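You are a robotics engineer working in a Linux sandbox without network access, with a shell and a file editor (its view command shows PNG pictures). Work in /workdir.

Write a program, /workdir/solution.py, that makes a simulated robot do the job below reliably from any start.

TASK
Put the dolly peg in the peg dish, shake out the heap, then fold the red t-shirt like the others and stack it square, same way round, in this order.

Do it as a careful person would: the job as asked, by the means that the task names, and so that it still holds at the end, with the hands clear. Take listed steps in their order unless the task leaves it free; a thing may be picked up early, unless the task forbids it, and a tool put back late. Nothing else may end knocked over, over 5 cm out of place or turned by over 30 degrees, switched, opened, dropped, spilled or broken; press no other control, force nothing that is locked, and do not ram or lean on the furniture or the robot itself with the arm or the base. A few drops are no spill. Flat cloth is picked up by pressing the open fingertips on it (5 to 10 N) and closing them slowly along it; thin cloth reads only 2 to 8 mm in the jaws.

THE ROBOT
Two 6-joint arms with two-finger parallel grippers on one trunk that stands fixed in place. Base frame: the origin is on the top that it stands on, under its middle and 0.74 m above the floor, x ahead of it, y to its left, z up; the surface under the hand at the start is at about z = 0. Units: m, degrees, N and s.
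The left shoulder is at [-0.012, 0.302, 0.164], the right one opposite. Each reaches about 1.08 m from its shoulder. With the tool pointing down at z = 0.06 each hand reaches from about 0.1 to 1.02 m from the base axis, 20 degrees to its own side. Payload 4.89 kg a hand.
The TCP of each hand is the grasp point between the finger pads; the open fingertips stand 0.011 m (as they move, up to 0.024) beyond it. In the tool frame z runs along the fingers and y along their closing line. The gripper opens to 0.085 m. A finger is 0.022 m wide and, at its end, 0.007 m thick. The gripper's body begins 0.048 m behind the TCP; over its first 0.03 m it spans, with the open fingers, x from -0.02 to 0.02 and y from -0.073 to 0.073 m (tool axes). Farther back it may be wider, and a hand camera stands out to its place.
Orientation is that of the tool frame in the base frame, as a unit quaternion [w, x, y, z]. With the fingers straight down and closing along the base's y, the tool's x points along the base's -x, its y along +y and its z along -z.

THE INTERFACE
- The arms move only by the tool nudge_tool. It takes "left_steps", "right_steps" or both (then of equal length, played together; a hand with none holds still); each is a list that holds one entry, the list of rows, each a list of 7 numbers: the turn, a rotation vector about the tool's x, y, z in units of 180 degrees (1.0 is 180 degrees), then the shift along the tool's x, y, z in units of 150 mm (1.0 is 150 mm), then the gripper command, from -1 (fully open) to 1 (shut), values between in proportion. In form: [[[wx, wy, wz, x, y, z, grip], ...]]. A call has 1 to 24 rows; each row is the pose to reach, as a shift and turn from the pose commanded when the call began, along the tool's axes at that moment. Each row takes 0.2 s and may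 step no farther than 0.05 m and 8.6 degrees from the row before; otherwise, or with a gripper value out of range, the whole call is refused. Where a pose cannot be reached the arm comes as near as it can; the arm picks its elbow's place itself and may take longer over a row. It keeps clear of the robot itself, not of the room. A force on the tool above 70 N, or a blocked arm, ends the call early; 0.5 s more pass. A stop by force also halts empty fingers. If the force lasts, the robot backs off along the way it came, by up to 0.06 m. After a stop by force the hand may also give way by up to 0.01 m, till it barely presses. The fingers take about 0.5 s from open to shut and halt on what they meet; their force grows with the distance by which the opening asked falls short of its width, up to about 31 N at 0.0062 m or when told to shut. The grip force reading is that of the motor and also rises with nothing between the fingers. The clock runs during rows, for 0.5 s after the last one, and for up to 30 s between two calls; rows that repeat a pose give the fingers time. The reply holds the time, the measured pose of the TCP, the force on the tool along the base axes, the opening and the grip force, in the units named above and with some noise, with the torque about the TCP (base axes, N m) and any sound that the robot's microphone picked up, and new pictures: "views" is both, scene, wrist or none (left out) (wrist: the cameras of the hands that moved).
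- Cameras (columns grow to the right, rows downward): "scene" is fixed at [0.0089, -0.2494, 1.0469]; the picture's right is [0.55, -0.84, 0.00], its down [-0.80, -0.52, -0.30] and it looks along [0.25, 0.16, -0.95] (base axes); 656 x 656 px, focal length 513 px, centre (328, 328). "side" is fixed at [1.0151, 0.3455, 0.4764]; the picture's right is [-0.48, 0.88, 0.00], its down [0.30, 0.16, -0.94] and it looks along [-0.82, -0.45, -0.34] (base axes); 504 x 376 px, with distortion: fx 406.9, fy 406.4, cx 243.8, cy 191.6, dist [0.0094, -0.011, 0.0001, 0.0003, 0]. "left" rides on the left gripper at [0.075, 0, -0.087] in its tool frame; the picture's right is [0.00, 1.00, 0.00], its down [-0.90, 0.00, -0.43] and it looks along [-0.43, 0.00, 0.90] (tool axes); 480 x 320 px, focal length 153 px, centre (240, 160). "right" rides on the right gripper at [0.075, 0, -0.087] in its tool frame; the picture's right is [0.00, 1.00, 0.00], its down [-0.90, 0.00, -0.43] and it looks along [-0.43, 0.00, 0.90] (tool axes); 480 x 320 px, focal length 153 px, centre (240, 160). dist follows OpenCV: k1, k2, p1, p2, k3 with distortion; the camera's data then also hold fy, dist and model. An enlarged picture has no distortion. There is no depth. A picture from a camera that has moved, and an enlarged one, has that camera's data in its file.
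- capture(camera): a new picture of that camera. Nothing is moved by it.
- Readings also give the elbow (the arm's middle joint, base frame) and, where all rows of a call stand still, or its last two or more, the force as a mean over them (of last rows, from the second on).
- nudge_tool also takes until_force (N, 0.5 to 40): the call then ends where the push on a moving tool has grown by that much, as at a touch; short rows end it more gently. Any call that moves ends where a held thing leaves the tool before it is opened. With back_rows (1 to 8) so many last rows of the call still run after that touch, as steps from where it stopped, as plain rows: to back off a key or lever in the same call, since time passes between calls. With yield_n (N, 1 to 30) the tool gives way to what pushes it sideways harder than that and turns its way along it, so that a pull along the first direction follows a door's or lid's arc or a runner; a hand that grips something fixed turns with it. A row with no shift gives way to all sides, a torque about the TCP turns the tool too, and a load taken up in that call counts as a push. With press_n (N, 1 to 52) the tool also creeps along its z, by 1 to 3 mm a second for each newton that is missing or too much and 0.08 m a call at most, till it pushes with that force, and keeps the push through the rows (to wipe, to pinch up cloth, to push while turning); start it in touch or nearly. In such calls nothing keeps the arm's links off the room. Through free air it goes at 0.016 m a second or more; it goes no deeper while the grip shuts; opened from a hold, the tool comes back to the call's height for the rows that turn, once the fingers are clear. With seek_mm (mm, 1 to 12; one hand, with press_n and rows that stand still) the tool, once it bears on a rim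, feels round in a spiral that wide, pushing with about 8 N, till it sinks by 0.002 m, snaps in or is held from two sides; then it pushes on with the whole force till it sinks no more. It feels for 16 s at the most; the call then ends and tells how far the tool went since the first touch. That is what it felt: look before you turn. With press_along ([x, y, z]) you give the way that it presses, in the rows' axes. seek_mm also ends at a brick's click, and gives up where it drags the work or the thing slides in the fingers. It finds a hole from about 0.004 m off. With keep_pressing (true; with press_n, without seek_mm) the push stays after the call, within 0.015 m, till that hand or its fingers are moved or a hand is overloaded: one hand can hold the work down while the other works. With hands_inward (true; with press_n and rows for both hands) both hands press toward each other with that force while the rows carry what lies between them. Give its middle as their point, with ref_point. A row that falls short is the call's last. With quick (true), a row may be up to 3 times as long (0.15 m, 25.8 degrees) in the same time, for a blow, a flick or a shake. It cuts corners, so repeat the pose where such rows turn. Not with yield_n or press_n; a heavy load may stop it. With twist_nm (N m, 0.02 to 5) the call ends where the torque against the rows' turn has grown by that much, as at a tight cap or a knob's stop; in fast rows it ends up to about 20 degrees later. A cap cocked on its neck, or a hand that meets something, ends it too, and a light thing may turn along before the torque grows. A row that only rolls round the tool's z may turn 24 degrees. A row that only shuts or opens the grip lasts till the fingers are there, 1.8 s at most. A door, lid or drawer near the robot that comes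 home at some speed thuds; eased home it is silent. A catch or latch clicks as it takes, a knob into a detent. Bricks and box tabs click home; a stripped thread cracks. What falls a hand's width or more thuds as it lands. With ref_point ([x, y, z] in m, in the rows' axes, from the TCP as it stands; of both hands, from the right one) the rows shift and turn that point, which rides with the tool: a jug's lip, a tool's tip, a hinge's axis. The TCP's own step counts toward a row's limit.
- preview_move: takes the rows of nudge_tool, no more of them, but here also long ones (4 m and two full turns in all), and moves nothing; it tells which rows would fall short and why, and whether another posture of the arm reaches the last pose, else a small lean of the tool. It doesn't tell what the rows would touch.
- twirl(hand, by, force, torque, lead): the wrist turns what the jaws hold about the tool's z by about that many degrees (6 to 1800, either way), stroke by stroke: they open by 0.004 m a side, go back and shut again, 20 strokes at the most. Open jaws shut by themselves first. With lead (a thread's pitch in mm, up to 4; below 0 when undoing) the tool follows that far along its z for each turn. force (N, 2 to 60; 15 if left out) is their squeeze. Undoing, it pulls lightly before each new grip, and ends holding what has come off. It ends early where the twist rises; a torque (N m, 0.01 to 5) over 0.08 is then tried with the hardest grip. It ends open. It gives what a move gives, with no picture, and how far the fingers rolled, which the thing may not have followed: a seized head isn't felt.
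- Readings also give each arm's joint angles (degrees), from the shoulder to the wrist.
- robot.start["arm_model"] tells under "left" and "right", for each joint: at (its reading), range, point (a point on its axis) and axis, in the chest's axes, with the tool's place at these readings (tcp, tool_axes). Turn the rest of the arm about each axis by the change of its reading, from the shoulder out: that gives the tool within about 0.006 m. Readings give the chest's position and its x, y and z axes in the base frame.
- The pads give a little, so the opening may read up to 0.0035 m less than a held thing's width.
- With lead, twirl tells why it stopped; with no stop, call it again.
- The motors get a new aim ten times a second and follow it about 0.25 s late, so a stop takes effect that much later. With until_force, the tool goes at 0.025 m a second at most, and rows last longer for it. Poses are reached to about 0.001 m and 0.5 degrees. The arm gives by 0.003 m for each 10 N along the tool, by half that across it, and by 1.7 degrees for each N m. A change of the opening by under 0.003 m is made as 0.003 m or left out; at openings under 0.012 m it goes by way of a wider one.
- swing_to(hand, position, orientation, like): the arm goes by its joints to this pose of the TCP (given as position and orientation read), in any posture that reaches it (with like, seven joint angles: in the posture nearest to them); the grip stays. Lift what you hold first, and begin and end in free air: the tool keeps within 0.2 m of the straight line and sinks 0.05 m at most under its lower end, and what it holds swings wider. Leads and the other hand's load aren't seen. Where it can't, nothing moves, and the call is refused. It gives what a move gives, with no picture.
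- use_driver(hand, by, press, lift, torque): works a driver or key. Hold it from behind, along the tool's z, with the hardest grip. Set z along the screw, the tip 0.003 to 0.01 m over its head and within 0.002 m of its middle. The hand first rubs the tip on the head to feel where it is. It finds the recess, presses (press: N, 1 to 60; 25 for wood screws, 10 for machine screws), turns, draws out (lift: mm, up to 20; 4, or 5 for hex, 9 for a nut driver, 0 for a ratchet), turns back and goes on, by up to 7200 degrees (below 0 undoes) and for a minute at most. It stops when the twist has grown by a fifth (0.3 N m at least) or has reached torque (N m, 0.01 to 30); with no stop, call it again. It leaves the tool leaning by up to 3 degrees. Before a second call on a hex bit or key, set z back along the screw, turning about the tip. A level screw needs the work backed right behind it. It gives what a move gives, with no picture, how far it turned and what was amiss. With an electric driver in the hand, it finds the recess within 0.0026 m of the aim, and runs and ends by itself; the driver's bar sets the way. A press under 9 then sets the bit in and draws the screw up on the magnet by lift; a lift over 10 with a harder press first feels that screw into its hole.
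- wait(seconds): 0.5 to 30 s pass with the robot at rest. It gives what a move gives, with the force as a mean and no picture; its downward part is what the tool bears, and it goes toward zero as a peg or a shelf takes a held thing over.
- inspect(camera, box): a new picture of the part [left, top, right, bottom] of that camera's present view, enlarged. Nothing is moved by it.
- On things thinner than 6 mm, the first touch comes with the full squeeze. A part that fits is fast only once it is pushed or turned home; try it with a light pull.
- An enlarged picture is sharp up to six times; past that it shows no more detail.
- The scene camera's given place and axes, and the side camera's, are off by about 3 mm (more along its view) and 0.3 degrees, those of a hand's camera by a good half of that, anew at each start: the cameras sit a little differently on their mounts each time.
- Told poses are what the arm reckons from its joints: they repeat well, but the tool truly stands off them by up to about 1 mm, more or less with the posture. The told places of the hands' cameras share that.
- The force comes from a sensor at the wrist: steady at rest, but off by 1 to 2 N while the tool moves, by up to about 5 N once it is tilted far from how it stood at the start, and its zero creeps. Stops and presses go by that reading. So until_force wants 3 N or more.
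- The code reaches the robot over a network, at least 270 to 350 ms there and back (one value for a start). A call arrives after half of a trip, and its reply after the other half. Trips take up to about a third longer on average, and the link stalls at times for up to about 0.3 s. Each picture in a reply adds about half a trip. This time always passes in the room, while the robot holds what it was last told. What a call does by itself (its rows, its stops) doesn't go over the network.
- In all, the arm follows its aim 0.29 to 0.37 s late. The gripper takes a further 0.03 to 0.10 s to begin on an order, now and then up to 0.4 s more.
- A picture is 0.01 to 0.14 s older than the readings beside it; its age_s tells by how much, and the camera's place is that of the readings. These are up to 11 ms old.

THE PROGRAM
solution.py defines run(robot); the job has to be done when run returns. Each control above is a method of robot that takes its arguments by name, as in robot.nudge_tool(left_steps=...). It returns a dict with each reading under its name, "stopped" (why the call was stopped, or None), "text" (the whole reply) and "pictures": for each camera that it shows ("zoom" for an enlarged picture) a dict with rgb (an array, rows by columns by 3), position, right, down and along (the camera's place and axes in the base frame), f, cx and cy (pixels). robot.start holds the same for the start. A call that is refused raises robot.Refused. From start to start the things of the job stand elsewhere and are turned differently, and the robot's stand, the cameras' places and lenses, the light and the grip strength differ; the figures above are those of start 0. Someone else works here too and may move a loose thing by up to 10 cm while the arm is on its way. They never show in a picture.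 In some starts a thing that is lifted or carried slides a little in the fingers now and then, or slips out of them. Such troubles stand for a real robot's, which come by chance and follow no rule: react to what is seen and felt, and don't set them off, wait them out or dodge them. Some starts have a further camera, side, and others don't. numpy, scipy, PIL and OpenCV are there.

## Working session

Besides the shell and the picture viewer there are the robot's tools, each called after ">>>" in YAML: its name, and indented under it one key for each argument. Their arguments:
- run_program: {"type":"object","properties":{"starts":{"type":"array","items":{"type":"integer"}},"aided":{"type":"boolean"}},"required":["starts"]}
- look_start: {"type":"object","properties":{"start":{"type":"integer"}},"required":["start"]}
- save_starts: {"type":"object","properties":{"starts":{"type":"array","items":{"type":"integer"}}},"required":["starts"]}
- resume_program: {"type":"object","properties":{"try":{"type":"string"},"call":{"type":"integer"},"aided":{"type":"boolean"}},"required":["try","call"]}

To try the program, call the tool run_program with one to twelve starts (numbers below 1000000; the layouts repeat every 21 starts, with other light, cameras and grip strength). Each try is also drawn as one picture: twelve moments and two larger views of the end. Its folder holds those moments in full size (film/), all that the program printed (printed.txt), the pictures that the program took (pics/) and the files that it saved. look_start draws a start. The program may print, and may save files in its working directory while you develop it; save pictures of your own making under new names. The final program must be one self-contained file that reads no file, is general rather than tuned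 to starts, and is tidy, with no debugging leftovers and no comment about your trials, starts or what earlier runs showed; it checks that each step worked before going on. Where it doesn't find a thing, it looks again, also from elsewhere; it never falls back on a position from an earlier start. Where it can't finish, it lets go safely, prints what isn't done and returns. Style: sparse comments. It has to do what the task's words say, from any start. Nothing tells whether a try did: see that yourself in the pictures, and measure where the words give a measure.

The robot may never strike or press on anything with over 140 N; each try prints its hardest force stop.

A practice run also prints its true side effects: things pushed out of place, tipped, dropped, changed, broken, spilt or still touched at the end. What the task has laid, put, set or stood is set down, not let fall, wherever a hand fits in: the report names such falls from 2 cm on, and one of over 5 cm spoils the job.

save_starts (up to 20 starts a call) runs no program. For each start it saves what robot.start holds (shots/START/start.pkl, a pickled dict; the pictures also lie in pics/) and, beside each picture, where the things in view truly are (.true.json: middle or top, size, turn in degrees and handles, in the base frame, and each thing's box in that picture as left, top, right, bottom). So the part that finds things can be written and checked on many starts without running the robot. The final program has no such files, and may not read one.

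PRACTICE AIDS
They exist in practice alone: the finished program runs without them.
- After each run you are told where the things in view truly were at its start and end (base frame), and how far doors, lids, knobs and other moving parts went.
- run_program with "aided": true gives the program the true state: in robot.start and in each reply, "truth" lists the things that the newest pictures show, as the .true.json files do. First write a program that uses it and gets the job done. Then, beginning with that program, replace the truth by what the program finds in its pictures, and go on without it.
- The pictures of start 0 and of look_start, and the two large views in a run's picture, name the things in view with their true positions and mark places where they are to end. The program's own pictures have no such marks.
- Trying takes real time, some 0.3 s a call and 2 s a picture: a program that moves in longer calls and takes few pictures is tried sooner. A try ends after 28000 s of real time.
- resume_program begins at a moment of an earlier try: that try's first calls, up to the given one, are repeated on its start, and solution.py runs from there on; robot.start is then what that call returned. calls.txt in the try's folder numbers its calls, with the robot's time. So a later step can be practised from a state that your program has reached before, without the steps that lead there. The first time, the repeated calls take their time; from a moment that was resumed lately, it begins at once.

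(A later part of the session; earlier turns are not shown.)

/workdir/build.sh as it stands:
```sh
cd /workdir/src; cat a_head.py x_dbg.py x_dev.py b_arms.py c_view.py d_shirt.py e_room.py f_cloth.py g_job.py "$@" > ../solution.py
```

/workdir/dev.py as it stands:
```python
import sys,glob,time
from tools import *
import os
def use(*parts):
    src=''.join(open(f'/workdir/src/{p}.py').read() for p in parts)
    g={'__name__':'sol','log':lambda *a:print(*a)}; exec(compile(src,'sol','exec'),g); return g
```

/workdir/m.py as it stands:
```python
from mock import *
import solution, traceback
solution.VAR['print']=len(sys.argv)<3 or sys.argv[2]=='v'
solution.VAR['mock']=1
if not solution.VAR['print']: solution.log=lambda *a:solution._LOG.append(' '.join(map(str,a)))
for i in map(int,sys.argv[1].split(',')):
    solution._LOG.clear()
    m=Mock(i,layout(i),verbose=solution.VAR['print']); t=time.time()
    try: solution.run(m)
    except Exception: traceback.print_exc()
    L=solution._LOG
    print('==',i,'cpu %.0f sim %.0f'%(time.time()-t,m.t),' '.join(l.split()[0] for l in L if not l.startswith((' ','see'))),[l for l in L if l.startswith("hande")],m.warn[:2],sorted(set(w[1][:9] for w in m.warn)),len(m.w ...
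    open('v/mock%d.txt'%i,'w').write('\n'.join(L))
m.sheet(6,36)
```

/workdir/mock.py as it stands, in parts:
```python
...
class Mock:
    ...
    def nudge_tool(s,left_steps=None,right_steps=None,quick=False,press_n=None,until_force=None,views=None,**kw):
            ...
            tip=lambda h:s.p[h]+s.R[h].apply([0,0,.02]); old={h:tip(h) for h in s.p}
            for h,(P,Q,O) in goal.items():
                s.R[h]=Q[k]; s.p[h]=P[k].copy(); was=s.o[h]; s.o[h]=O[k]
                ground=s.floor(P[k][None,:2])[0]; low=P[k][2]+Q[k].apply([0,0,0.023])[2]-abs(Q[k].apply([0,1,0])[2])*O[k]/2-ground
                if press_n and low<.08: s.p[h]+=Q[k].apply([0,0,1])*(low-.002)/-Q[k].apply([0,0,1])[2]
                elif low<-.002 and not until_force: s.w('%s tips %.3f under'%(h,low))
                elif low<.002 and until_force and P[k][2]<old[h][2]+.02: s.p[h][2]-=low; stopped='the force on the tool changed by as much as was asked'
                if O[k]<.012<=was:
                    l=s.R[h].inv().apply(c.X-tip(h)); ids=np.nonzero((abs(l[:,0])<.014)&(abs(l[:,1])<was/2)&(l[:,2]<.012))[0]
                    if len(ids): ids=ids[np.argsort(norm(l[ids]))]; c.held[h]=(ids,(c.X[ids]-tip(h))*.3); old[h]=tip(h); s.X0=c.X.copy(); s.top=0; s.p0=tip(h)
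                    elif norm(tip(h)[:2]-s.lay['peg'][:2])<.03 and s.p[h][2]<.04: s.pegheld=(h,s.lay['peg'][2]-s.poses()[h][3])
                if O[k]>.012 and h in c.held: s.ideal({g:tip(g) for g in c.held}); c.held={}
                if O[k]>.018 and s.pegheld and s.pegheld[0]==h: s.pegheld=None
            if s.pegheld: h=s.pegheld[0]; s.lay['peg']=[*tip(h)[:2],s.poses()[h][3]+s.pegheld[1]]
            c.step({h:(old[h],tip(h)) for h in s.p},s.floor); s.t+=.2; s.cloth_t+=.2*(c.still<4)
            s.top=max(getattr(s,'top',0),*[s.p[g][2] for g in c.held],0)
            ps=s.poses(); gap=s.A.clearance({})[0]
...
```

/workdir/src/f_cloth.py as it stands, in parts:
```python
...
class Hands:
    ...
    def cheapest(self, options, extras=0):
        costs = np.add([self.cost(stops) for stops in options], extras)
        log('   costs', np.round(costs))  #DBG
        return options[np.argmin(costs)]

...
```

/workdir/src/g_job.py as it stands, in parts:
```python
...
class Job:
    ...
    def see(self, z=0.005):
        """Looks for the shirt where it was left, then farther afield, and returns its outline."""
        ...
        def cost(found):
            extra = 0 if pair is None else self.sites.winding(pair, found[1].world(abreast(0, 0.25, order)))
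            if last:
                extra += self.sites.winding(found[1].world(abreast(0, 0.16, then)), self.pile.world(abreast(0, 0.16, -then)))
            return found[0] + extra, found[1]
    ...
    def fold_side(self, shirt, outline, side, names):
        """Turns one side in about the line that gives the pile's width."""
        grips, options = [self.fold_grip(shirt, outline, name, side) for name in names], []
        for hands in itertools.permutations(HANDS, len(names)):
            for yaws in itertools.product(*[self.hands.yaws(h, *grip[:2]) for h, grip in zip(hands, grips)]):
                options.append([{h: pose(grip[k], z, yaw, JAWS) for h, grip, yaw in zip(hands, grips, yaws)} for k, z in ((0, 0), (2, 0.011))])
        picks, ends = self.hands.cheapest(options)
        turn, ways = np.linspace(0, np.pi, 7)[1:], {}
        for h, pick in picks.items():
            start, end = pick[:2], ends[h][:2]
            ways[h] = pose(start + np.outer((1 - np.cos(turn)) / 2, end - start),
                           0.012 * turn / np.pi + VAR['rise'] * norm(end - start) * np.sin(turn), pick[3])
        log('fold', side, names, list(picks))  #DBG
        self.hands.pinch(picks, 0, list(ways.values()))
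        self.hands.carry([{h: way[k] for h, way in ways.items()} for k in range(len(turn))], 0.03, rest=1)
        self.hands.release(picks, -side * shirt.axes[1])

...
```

```bash
cd /workdir && tail -14 v/mock3.txt | cut -c1-200
```

```text
see 199 [ 0.494  0.142 74.845  0.513  0.29 ] 0.086 
   fit 0.02 flat 0.65 fault 0.116 [  0.4    0.18  27.85 137.45   0.04]
shoulder [3, 21, 66, 67]
   costs [13.  4. 29. 31.]
lay [0.54 0.25] 118 0.25 -> [0.66 0.16] 15.0 1 105
   pinched {'left': ([0.484, 0.363, 0.001], [-38.0, 0.0, 0.0], np.float64(0.0), 0), 'right': ([0.601, 0.142, 0.001], [91.0, 0.0, 0.0], np.float64(0.0), 0)}
   DROPPED [np.float64(0.0), np.float64(0.0)]
see 211 [ 0.494  0.143 75.238  0.513  0.289] 0.085 
   fit 0.04 flat 0.66 fault 0.086 [  0.4    0.17  28.5  136.84   0.05]
shoulder [3, 21, 70, 71]
   costs [11.  4. 28. 30.]
lay [0.54 0.25] 118 0.247 -> [0.66 0.16] 15.0 1 105
   pinched {'left': ([0.486, 0.36, 0.001], [-39.0, 0.0, 0.0], np.float64(0.0), 0), 'right': ([0.601, 0.142, 0.001], [94.0, 0.0, 0.0], np.float64(0.0), 0)}
   DROPPED [np.float64(0.0), np.float64(0.0)]
```

```bash
cd /workdir && sed -i 's/(abs(l\[:,1\])<was\/2)/(abs(l[:,1])<.0175)/' mock.py; (python3 m.py 0,1,2,5,3 q > v/m1.txt &  python3 m.py 8,10,14,20,6 q > v/m2.txt; wait); cat v/m1.txt v/m2.txt | cut -c1-400; for i in 0 1 2 5 3 8 10 14 20 6; do echo $i; grep -B1 "^fold" v/mock$i.txt | cut -c1-150 | grep -v "^--"; done
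```

```text
== 0 cpu 29 sim 183 handedness trail ends lay shoulder lay fold fold stack stacked ['handedness [175.  50. 309. 214. 108.  26. 128.  66.]'] [] [] 0
== 1 cpu 25 sim 230 handedness trail trail ends lay shoulder lay facing lay fold fold stack stacked ['handedness [ 17.  20.   7.   4. 102.  86.  84.  78.]'] [] [] 0
== 2 cpu 26 sim 205 handedness trail trail ends lay shoulder lay fold fold stack stacked ['handedness [  9. 120.  13. 115.  28. 158.  31. 161.]'] [] [] 0
== 5 cpu 33 sim 291 handedness trail trail ends lay shoulder lay facing trail ends lay shoulder lay fold fold stack stacked ['handedness [  2. 347.  15. 350.   9. 374.  19. 378.]'] [] [] 0
== 3 cpu 27 sim 230 handedness trail trail ends lay shoulder lay facing lay fold fold stack stacked ['handedness [24. 22.  9.  4. 96. 67. 75. 60.]'] [] [] 0
== 8 cpu 27 sim 216 handedness trail trail ends lay shoulder lay fold fold stack stacked ['handedness [34. 34. 14.  8. 78. 72. 51. 54.]'] [] [] 0
== 10 cpu 22 sim 215 handedness trail ends lay shoulder lay facing lay fold fold stack stacked ['handedness [ 18. 123.  20. 124. 117. 213.  76. 172.]'] [] [] 0
== 14 cpu 31 sim 211 handedness trail trail ends lay shoulder lay fold fold stack stacked ['handedness [ 13.  93.  18.  94.  42. 122.  58. 167.]'] [] [] 0
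== 20 cpu 23 sim 187 handedness trail ends lay shoulder lay fold fold stack stacked ['handedness [  6. 231.  22. 237.  19. 279.  27. 285.]'] [(62, 'right reach [0.49, 0.6, 0.1, 157.32, 20.08, 51.22, 0.04]'), (63, 'right reach [0.49, 0.6, 0.08, 157.32, 19.18, 56.45, 0.04]')] ['right rea'] 17
== 6 cpu 28 sim 233 handedness trail trail ends lay shoulder lay facing lay fold fold stack stacked ['handedness [ 17.  18.  10.   5. 124.  97. 110.  98.]'] [] [] 0
0
   costs [113.  45. 108.  40.  21.  16.   8.   3.]
fold 1 ('sleeve', 'hem') ['right', 'left']
   costs [ 28. 270.  33. 275.   0.   6. 264. 269.]
fold -1 ('sleeve', 'hem') ['right', 'left']
1
   costs [ 15.  13.  14.  13. 124. 113. 123. 116.]
fold 1 ('sleeve', 'hem') ['left', 'right']
   costs [  2.   4.   7.   9. 130. 136. 120. 131.]
fold -1 ('sleeve', 'hem') ['left', 'right']
2
   costs [ 54.  52. 199. 198.  68.  82.  71.  81.]
fold 1 ('sleeve', 'hem') ['left', 'right']
   costs [114. 108.  26.  20.  85.   5.  81.   1.]
fold -1 ('sleeve', 'hem') ['right', 'left']
5
   costs [245. 244. 348. 346. 660. 668. 665. 668.]
fold 1 ('sleeve', 'hem') ['left', 'right']
   costs [112. 106.  30.  25.  88.  48.  83.  43.]
fold -1 ('sleeve', 'hem') ['left', 'right']
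3
   costs [ 28.  27.   7.   5. 113.  85. 111.  82.]
fold 1 ('sleeve', 'hem') ['left', 'right']
   costs [  3.   8.   4.   9. 112. 121. 114. 126.]
fold -1 ('sleeve', 'hem') ['left', 'right']
8
   costs [ 49. 117. 207. 218.  63.  62. 315. 314.]
fold 1 ('sleeve', 'hem') ['left', 'right']
   costs [163.  47. 141.   1. 143. 138.  18.  13.]
fold -1 ('sleeve', 'hem') ['left', 'right']
10
   costs [ 52.  50. 218. 216.  27.  42.  28.  41.]
fold 1 ('sleeve', 'hem') ['right', 'left']
   costs [140. 135.  36.  32. 103.   5. 100.   1.]
fold -1 ('sleeve', 'hem') ['right', 'left']
14
   costs [  4. 208.  21. 209.  13.  14. 433. 434.]
fold 1 ('sleeve', 'hem') ['left', 'right']
   costs [141.  19. 136.   1. 406. 401.  37.  32.]
fold -1 ('sleeve', 'hem') ['left', 'right']
20
   costs [412. 410. 499. 498. 801. 805. 804. 806.]
fold 1 ('sleeve', 'hem') ['left', 'right']
   costs [85. 80. 42. 37. 90. 67. 85. 63.]
fold -1 ('sleeve', 'hem') ['left', 'right']
6
   costs [ 15.  13.  17.  15. 132. 121. 130. 123.]
fold 1 ('sleeve', 'hem') ['left', 'right']
   costs [  8.  10.   2.   4. 141. 133. 132. 129.]
fold -1 ('sleeve', 'hem') ['left', 'right']
```

```bash
cd /workdir && python3 - <<'E'
p='src/g_job.py'; s=open(p).read()
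s=s.replace("""        picks, ends = self.hands.cheapest(options)
""","""        picks, ends = self.hands.cheapest(options)
        if len(names) == 2 and self.hands.cost([picks, ends]) > 80:
            self.fold_side(shirt, outline, side, names[1:])
            return self.fold_side(shirt, self.see(), side, names[:1])
""")
open(p,'w').write(s)
E
sh build.sh; python3 m.py 20 q | cut -c1-300
```

```text
Not done: the shirt does not lie square on the pile
== 20 cpu 23 sim 229 handedness trail ends lay shoulder lay fold fold fold fold stack stacked ['handedness [  6. 231.  22. 237.  19. 279.  27. 285.]'] [(73, 'over edge 3'), (83, 'over edge 30')] ['left tips', 'over edge', 'right rea'] 41
```

>>> run_program:
  starts: [0,1,2,5,8,10,12,14,20,3,6,17]
  aided: true

```text
start 0: the program ran to its end; ended at 301 s after 101 calls; force stops 0; side effects: none; picture: runs/015_start0/film.png
truly, at the start (base frame, m): dolly peg middle [0.318, 0.229, 0.016], turned -53.0 degrees; peg dish top [0.31, 0.09, 0.012], turned -90.0 degrees; red t-shirt middle [0.305, -0.455, 0.032], its own corners (two of the hem, then the upper outer ends) [[0.289, -0.466, 0.021], [0.31, -0.468, 0.001], [0.316, -0.393, 0.001], [0.343, -0.555, 0.007]], the middle of its top edge [0.368, -0.45, 0.001], 20% lying open; peg dish middle [0.31, 0.09, 0.02], turned -90.0 degrees; peg board middle [0.31, 0.15, 0.004], turned -90.0 degrees
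truly, at the end (base frame, m): dolly peg middle [0.318, 0.093, 0.02], turned -92.0 degrees; peg dish top [0.314, 0.093, 0.012], turned -93.0 degrees; red t-shirt middle [0.431, -0.146, 0.008], its own corners (two of the hem, then the upper outer ends) [[0.556, -0.317, 0.017], [0.515, -0.353, 0.017], [0.418, -0.037, 0.009], [0.454, -0.011, 0.001]], the middle of its top edge [0.328, 0.018, 0.007], 49% lying open; peg dish middle [0.314, 0.093, 0.02], turned -93.0 degrees; peg board middle [0.31, 0.15, 0.004], turned -90.0 degrees; folded yellow t-shirt middle [0.115, 0.189, 0.039], turned -97.0 degrees; folded blue t-shirt middle [0.112, 0.174, 0.018], turned -99.0 degrees; linen board middle [0.113, 0.184, 0.004], turned -98.0 degrees
Not done: the shirt does not lie square on the pile

start 1: the program ran to its end; ended at 357 s after 121 calls; force stops 0; side effects: none; picture: runs/015_start1/film.png
truly, at the start (base frame, m): dolly peg middle [0.31, -0.331, 0.016], turned -28.0 degrees; peg dish top [0.308, -0.205, 0.012], turned 62.0 degrees; red t-shirt middle [0.359, 0.355, 0.032], its own corners (two of the hem, then the upper outer ends) [[0.377, 0.361, 0.021], [0.358, 0.369, 0.001], [0.331, 0.298, 0.001], [0.349, 0.462, 0.007]], the middle of its top edge [0.297, 0.367, 0.001], 20% lying open; folded yellow t-shirt middle [0.555, -0.202, 0.039], turned 91.0 degrees; folded blue t-shirt middle [0.556, -0.194, 0.018], turned 89.0 degrees; linen board middle [0.556, -0.197, 0.004], turned 90.0 degrees; peg board middle [0.337, -0.208, 0.004], turned 81.0 degrees; peg dish middle [0.308, -0.205, 0.02], turned 62.0 degrees
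truly, at the end (base frame, m): dolly peg middle [0.31, -0.206, 0.02], turned -117.0 degrees; peg dish top [0.308, -0.205, 0.012], turned 62.0 degrees; red t-shirt middle [0.58, -0.19, 0.06], its own corners (two of the hem, then the upper outer ends) [[0.473, -0.283, 0.063], [0.497, -0.051, 0.01], [0.604, -0.197, 0.054], [0.599, -0.256, 0.059]], the middle of its top edge [0.495, -0.207, 0.071], 31% lying open; folded yellow t-shirt middle [0.555, -0.202, 0.039], turned 91.0 degrees; folded blue t-shirt middle [0.556, -0.194, 0.018], turned 89.0 degrees; linen board middle [0.556, -0.197, 0.004], turned 90.0 degrees; peg board middle [0.337, -0.208, 0.004], turned 81.0 degrees
Not done: the shirt does not lie square on the pile

start 2: the program ran to its end; ended at 355 s after 125 calls; force stops 0; side effects: peg dish was pushed out of place; picture: runs/015_start2/film.png
truly, at the start (base frame, m): dolly peg middle [0.101, -0.084, 0.016], turned -136.0 degrees; peg dish top [0.228, 0.051, 0.012], turned 42.0 degrees; red t-shirt middle [0.614, 0.416, 0.032], its own corners (two of the hem, then the upper outer ends) [[0.632, 0.41, 0.021], [0.622, 0.428, 0.001], [0.558, 0.387, 0.001], [0.67, 0.507, 0.007]], the middle of its top edge [0.572, 0.462, 0.001], 20% lying open; peg dish middle [0.228, 0.051, 0.02], turned 42.0 degrees; folded yellow t-shirt middle [0.289, -0.19, 0.039], turned 45.0 degrees; peg board middle [0.183, 0.011, 0.004], turned 42.0 degrees; folded blue t-shirt middle [0.297, -0.185, 0.018], turned 42.0 degrees; linen board middle [0.294, -0.188, 0.004], turned 44.0 degrees
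truly, at the end (base frame, m): dolly peg middle [0.201, 0.13, 0.015], turned -148.0 degrees; peg dish top [0.212, 0.124, 0.008], turned 35.0 degrees; red t-shirt middle [0.544, 0.196, 0.007], its own corners (two of the hem, then the upper outer ends) [[0.486, 0.013, 0.006], [0.424, 0.026, 0.024], [0.579, 0.248, 0.015], [0.623, 0.23, 0.005]], the middle of its top edge [0.608, 0.38, 0.002], 55% lying open
Not done: the shirt does not lie square on the pile

start 5: the program ran to its end; ended at 492 s after 185 calls; force stops 0; side effects: none; picture: runs/015_start5/film.png
truly, at the start (base frame, m): dolly peg middle [0.135, 0.116, 0.008], turned -87.0 degrees; peg dish top [0.27, 0.274, 0.012], turned 113.0 degrees; red t-shirt middle [0.602, 0.602, 0.032], its own corners (two of the hem, then the upper outer ends) [[0.617, 0.588, 0.021], [0.614, 0.61, 0.001], [0.54, 0.597, 0.001], [0.69, 0.663, 0.007]], the middle of its top edge [0.582, 0.661, 0.001], 19% lying open; folded yellow t-shirt middle [0.393, 0.046, 0.039], turned 43.0 degrees; folded blue t-shirt middle [0.401, 0.052, 0.018], turned 41.0 degrees; linen board middle [0.397, 0.048, 0.004], turned 42.0 degrees; peg board middle [0.287, 0.252, 0.004], turned 39.0 degrees; peg dish middle [0.27, 0.274, 0.02], turned 113.0 degrees
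truly, at the end (base frame, m): dolly peg middle [0.273, 0.28, 0.02], turned -68.0 degrees; peg dish top [0.27, 0.278, 0.012], turned 112.0 degrees; red t-shirt middle [0.677, 0.373, 0.005], its own corners (two of the hem, then the upper outer ends) [[0.407, 0.326, 0.011], [0.548, 0.594, 0.003], [0.841, 0.496, 0.001], [0.672, 0.195, 0.001]], the middle of its top edge [0.843, 0.291, 0.003], 90% lying open; folded yellow t-shirt middle [0.393, 0.046, 0.039], turned 43.0 degrees; folded blue t-shirt middle [0.401, 0.052, 0.018], turned 41.0 degrees; linen board middle [0.397, 0.048, 0.004], turned 42.0 degrees
Not done: the shirt would not lie open

start 8: the program ran to its end; ended at 470 s after 152 calls; force stops 0; side effects: none; picture: runs/015_start8/film.png
truly, at the start (base frame, m): dolly peg middle [0.234, -0.26, 0.016], turned 97.0 degrees; peg dish top [0.235, -0.127, 0.012], turned 89.0 degrees; red t-shirt middle [0.288, 0.374, 0.032], its own corners (two of the hem, then the upper outer ends) [[0.304, 0.384, 0.021], [0.283, 0.387, 0.001], [0.275, 0.312, 0.001], [0.253, 0.475, 0.007]], the middle of its top edge [0.225, 0.371, 0.001], 20% lying open; folded yellow t-shirt middle [0.424, -0.211, 0.039], turned 89.0 degrees; folded blue t-shirt middle [0.425, -0.201, 0.018], turned 86.0 degrees; linen board middle [0.425, -0.206, 0.004], turned 88.0 degrees; peg dish middle [0.235, -0.127, 0.02], turned 89.0 degrees; peg board middle [0.234, -0.187, 0.004], turned 89.0 degrees
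truly, at the end (base frame, m): dolly peg middle [0.235, -0.129, 0.02], turned 89.0 degrees; peg dish top [0.235, -0.127, 0.012], turned 89.0 degrees; red t-shirt middle [0.439, -0.205, 0.066], its own corners (two of the hem, then the upper outer ends) [[0.338, -0.216, 0.066], [0.339, -0.157, 0.066], [0.442, -0.22, 0.081], [0.456, -0.25, 0.058]], the middle of its top edge [0.338, -0.219, 0.07], 25% lying open; folded yellow t-shirt middle [0.424, -0.211, 0.039], turned 89.0 degrees; folded blue t-shirt middle [0.425, -0.201, 0.018], turned 86.0 degrees; linen board middle [0.425, -0.206, 0.004], turned 88.0 degrees; peg board middle [0.234, -0.187, 0.004], turned 89.0 degrees; peg dish middle [0.235, -0.127, 0.02], turned 89.0 degrees

start 10: the program ran to its end; ended at 318 s after 107 calls; force stops 0; side effects: none; picture: runs/015_start10/film.png
truly, at the start (base frame, m): dolly peg middle [0.06, -0.108, 0.016], turned 134.0 degrees; peg dish top [0.147, -0.056, 0.012], turned 45.0 degrees; red t-shirt middle [0.458, 0.348, 0.032], its own corners (two of the hem, then the upper outer ends) [[0.477, 0.347, 0.021], [0.462, 0.361, 0.001], [0.412, 0.304, 0.001], [0.487, 0.451, 0.007]], the middle of its top edge [0.405, 0.381, 0.001], 19% lying open
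truly, at the end (base frame, m): dolly peg middle [0.147, -0.056, 0.02], turned 45.0 degrees; peg dish top [0.147, -0.056, 0.012], turned 45.0 degrees; red t-shirt middle [0.228, -0.273, 0.066], its own corners (two of the hem, then the upper outer ends) [[0.108, -0.256, 0.057], [0.161, -0.192, 0.058], [0.276, -0.216, 0.07], [0.204, -0.33, 0.059]], the middle of its top edge [0.134, -0.23, 0.063], 24% lying open; folded yellow t-shirt middle [0.213, -0.261, 0.039], turned 54.0 degrees; folded blue t-shirt middle [0.213, -0.257, 0.018], turned 52.0 degrees; linen board middle [0.217, -0.257, 0.004], turned 53.0 degrees; peg board middle [0.105, -0.099, 0.004], turned 45.0 degrees; peg dish middle [0.147, -0.056, 0.02], turned 45.0 degrees

start 12: the program ran to its end; ended at 423 s after 147 calls; force stops 0; side effects: none; picture: runs/015_start12/film.png
truly, at the start (base frame, m): dolly peg middle [0.013, -0.153, 0.008], turned -25.0 degrees; peg dish top [0.199, -0.021, 0.012], turned 34.0 degrees; red t-shirt middle [0.54, 0.28, 0.032], its own corners (two of the hem, then the upper outer ends) [[0.559, 0.28, 0.021], [0.543, 0.294, 0.001], [0.496, 0.235, 0.001], [0.563, 0.385, 0.007]], the middle of its top edge [0.485, 0.311, 0.001], 19% lying open; peg dish middle [0.199, -0.021, 0.02], turned 34.0 degrees; folded yellow t-shirt middle [0.279, -0.222, 0.039], turned 46.0 degrees; folded blue t-shirt middle [0.285, -0.216, 0.018], turned 43.0 degrees; linen board middle [0.283, -0.219, 0.004], turned 45.0 degrees; peg board middle [0.15, -0.055, 0.004], turned 34.0 degrees
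truly, at the end (base frame, m): dolly peg middle [0.196, -0.023, 0.02], turned 34.0 degrees; peg dish top [0.199, -0.021, 0.012], turned 34.0 degrees; red t-shirt middle [0.277, -0.246, 0.058], its own corners (two of the hem, then the upper outer ends) [[0.13, -0.268, 0.002], [0.259, -0.118, 0.057], [0.273, -0.253, 0.054], [0.273, -0.303, 0.081]], the middle of its top edge [0.212, -0.16, 0.051], 32% lying open; folded yellow t-shirt middle [0.279, -0.222, 0.039], turned 46.0 degrees; folded blue t-shirt middle [0.285, -0.216, 0.018], turned 43.0 degrees; linen board middle [0.283, -0.219, 0.004], turned 45.0 degrees; peg dish middle [0.199, -0.021, 0.02], turned 34.0 degrees; peg board middle [0.15, -0.055, 0.004], turned 34.0 degrees
Not done: the shirt does not lie square on the pile

start 14: the program ran to its end; ended at 370 s after 129 calls; force stops 0; side effects: none; picture: runs/015_start14/film.png
truly, at the start (base frame, m): dolly peg middle [0.002, -0.178, 0.016], turned -113.0 degrees; peg dish top [0.134, -0.057, 0.012], turned 45.0 degrees; red t-shirt middle [0.491, 0.27, 0.032], its own corners (two of the hem, then the upper outer ends) [[0.507, 0.258, 0.021], [0.502, 0.279, 0.001], [0.429, 0.26, 0.001], [0.573, 0.34, 0.007]], the middle of its top edge [0.466, 0.327, 0.001], 20% lying open; folded yellow t-shirt middle [0.248, -0.225, 0.039], turned 52.0 degrees; folded blue t-shirt middle [0.249, -0.221, 0.018], turned 49.0 degrees; peg dish middle [0.134, -0.057, 0.02], turned 45.0 degrees; linen board middle [0.252, -0.222, 0.004], turned 50.0 degrees
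truly, at the end (base frame, m): dolly peg middle [0.13, -0.061, 0.02], turned -135.0 degrees; peg dish top [0.134, -0.057, 0.012], turned 45.0 degrees; red t-shirt middle [0.257, -0.241, 0.065], its own corners (two of the hem, then the upper outer ends) [[0.117, -0.233, 0.04], [0.195, -0.15, 0.062], [0.313, -0.209, 0.059], [0.235, -0.34, 0.062]], the middle of its top edge [0.185, -0.186, 0.065], 26% lying open; folded yellow t-shirt middle [0.247, -0.225, 0.039], turned 52.0 degrees; folded blue t-shirt middle [0.249, -0.221, 0.018], turned 49.0 degrees; linen board middle [0.252, -0.222, 0.004], turned 50.0 degrees; peg dish middle [0.134, -0.057, 0.02], turned 45.0 degrees; peg board middle [0.092, -0.1, 0.004], turned 45.0 degrees

start 20: the program ran to its end; ended at 510 s after 174 calls; force stops 0; side effects: none; picture: runs/015_start20/film.png
truly, at the start (base frame, m): dolly peg middle [0.209, 0.118, 0.016], turned 67.0 degrees; peg dish top [0.341, 0.226, 0.012], turned 49.0 degrees; red t-shirt middle [0.682, 0.63, 0.032], its own corners (two of the hem, then the upper outer ends) [[0.698, 0.619, 0.021], [0.693, 0.639, 0.001], [0.621, 0.615, 0.001], [0.759, 0.704, 0.007]], the middle of its top edge [0.653, 0.685, 0.001], 20% lying open; folded yellow t-shirt middle [0.483, 0.091, 0.039], turned 48.0 degrees; folded blue t-shirt middle [0.487, 0.097, 0.018], turned 46.0 degrees; linen board middle [0.488, 0.094, 0.004], turned 47.0 degrees; peg board middle [0.302, 0.181, 0.004], turned 49.0 degrees; peg dish middle [0.341, 0.226, 0.02], turned 49.0 degrees
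truly, at the end (base frame, m): dolly peg middle [0.344, 0.227, 0.02], turned 49.0 degrees; peg dish top [0.341, 0.226, 0.012], turned 49.0 degrees; red t-shirt middle [0.479, 0.089, 0.05], its own corners (two of the hem, then the upper outer ends) [[0.335, 0.008, 0.002], [0.457, 0.235, 0.069], [0.493, 0.125, 0.054], [0.362, 0.017, 0.036]], the middle of its top edge [0.483, 0.159, 0.08], 36% lying open; folded yellow t-shirt middle [0.483, 0.091, 0.039], turned 48.0 degrees; folded blue t-shirt middle [0.487, 0.097, 0.018], turned 46.0 degrees; linen board middle [0.488, 0.094, 0.004], turned 47.0 degrees; peg dish middle [0.341, 0.226, 0.02], turned 49.0 degrees; peg board middle [0.302, 0.181, 0.004], turned 49.0 degrees
Not done: the shirt does not lie square on the pile

start 3: the program ran to its end; ended at 314 s after 107 calls; force stops 0; side effects: none; picture: runs/015_start3/film.png
truly, at the start (base frame, m): dolly peg middle [0.396, -0.307, 0.016], turned 104.0 degrees; peg dish top [0.382, -0.175, 0.012], turned 96.0 degrees; red t-shirt middle [0.295, 0.345, 0.032], its own corners (two of the hem, then the upper outer ends) [[0.313, 0.353, 0.021], [0.293, 0.359, 0.001], [0.275, 0.286, 0.001], [0.274, 0.45, 0.007]], the middle of its top edge [0.233, 0.35, 0.001], 19% lying open; folded yellow t-shirt middle [0.602, -0.26, 0.039], turned 90.0 degrees; folded blue t-shirt middle [0.603, -0.25, 0.018], turned 87.0 degrees; linen board middle [0.603, -0.255, 0.004], turned 88.0 degrees; peg dish middle [0.382, -0.175, 0.02], turned 96.0 degrees; peg board middle [0.389, -0.235, 0.004], turned 96.0 degrees
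truly, at the end (base frame, m): dolly peg middle [0.382, -0.174, 0.02], turned 96.0 degrees; peg dish top [0.382, -0.175, 0.012], turned 96.0 degrees; red t-shirt middle [0.615, -0.25, 0.064], its own corners (two of the hem, then the upper outer ends) [[0.505, -0.262, 0.059], [0.495, -0.218, 0.059], [0.628, -0.281, 0.071], [0.644, -0.322, 0.06]], the middle of its top edge [0.55, -0.247, 0.085], 25% lying open; folded yellow t-shirt middle [0.602, -0.26, 0.039], turned 90.0 degrees; folded blue t-shirt middle [0.603, -0.25, 0.018], turned 87.0 degrees; linen board middle [0.603, -0.255, 0.004], turned 88.0 degrees; peg board middle [0.389, -0.235, 0.004], turned 96.0 degrees

start 6: the program ran to its end; ended at 450 s after 154 calls; force stops 0; side effects: none; picture: runs/015_start6/film.png
truly, at the start (base frame, m): dolly peg middle [0.435, -0.353, 0.016], turned 95.0 degrees; peg dish top [0.406, -0.177, 0.012], turned 91.0 degrees; red t-shirt middle [0.394, 0.281, 0.032], its own corners (two of the hem, then the upper outer ends) [[0.413, 0.285, 0.021], [0.394, 0.296, 0.001], [0.36, 0.228, 0.001], [0.396, 0.389, 0.007]], the middle of its top edge [0.334, 0.3, 0.001], 19% lying open; folded yellow t-shirt middle [0.603, -0.161, 0.039], turned 95.0 degrees; folded blue t-shirt middle [0.601, -0.155, 0.018], turned 92.0 degrees; linen board middle [0.604, -0.156, 0.004], turned 93.0 degrees; peg dish middle [0.406, -0.177, 0.02], turned 91.0 degrees; peg board middle [0.407, -0.237, 0.004], turned 91.0 degrees
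truly, at the end (base frame, m): dolly peg middle [0.405, -0.178, 0.02], turned 92.0 degrees; peg dish top [0.406, -0.177, 0.012], turned 91.0 degrees; red t-shirt middle [0.442, 0.177, 0.012], its own corners (two of the hem, then the upper outer ends) [[0.502, 0.182, 0.011], [0.546, 0.379, 0.004], [0.515, 0.368, 0.004], [0.297, -0.057, 0.017]], the middle of its top edge [0.474, 0.127, 0.018], 38% lying open; peg dish middle [0.406, -0.177, 0.02], turned 91.0 degrees; peg board middle [0.407, -0.237, 0.004], turned 91.0 degrees; folded yellow t-shirt middle [0.603, -0.161, 0.039], turned 95.0 degrees; folded blue t-shirt middle [0.601, -0.155, 0.018], turned 92.0 degrees; linen board middle [0.604, -0.156, 0.004], turned 93.0 degrees
Not done: the shirt would not lie open

start 17: the program ran to its end; ended at 377 s after 124 calls; force stops 0; side effects: none; picture: runs/015_start17/film.png
truly, at the start (base frame, m): dolly peg middle [0.056, -0.094, 0.016], turned -105.0 degrees; peg dish top [0.159, -0.03, 0.012], turned 42.0 degrees; red t-shirt middle [0.443, 0.362, 0.032], its own corners (two of the hem, then the upper outer ends) [[0.463, 0.361, 0.021], [0.447, 0.376, 0.001], [0.397, 0.319, 0.001], [0.473, 0.466, 0.007]], the middle of its top edge [0.39, 0.396, 0.001], 20% lying open
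truly, at the end (base frame, m): dolly peg middle [0.161, -0.033, 0.02], turned -138.0 degrees; peg dish top [0.16, -0.03, 0.012], turned 42.0 degrees; red t-shirt middle [0.224, -0.263, 0.062], its own corners (two of the hem, then the upper outer ends) [[0.081, -0.237, 0.03], [0.227, -0.121, 0.048], [0.264, -0.264, 0.065], [0.21, -0.309, 0.054]], the middle of its top edge [0.148, -0.205, 0.056], 30% lying open; folded yellow t-shirt middle [0.223, -0.252, 0.039], turned 43.0 degrees; folded blue t-shirt middle [0.232, -0.245, 0.018], turned 40.0 degrees; linen board middle [0.228, -0.249, 0.004], turned 42.0 degrees; peg dish middle [0.16, -0.03, 0.02], turned 42.0 degrees; peg board middle [0.115, -0.07, 0.004], turned 42.0 degrees
Not done: the shirt does not lie square on the pile
```

```bash
cd /workdir && ls && wc -l src/*.py && ls runs | tail -30
```

```text
build.sh
dev.py
grid.py
lay.json
lay2.json
lg.sh
m.py
mock.py
old
pics
runs
sh.py
shots
solution.py
src
start0
t1.py
t10.py
t11.py
t12.py
t13.py
t2.py
t3.py
t4.py
t5.py
t6.py
t7.py
t8.py
t9.py
t_fk.py
tools.py
top.py
v
zs.py
    55 src/a_head.py
   336 src/b_arms.py
   167 src/c_view.py
   110 src/d_shirt.py
    27 src/e1.py
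    52 src/e2.py
    34 src/e3.py
    35 src/e4.py
    54 src/e5.py
    42 src/e6.py
    34 src/e7.py
    30 src/e8.py
    42 src/e9.py
   189 src/e_room.py
   200 src/f_cloth.py
   518 src/g_job.py
    75 src/motion0.py
    49 src/util0.py
    76 src/x2.py
    29 src/x_dbg.py
     8 src/x_dev.py
     1 src/x_model.py
    63 src/x_util.py
     1 src/x_var.py
  2227 total
013_start0
013_start1
013_start10
013_start2
013_start5
013_start8
014_start0
014_start1
014_start10
014_start12
014_start14
014_start17
014_start2
014_start20
014_start3
014_start5
014_start6
014_start8
015_start0
015_start1
015_start10
015_start12
015_start14
015_start17
015_start2
015_start20
015_start3
015_start5
015_start6
015_start8
```

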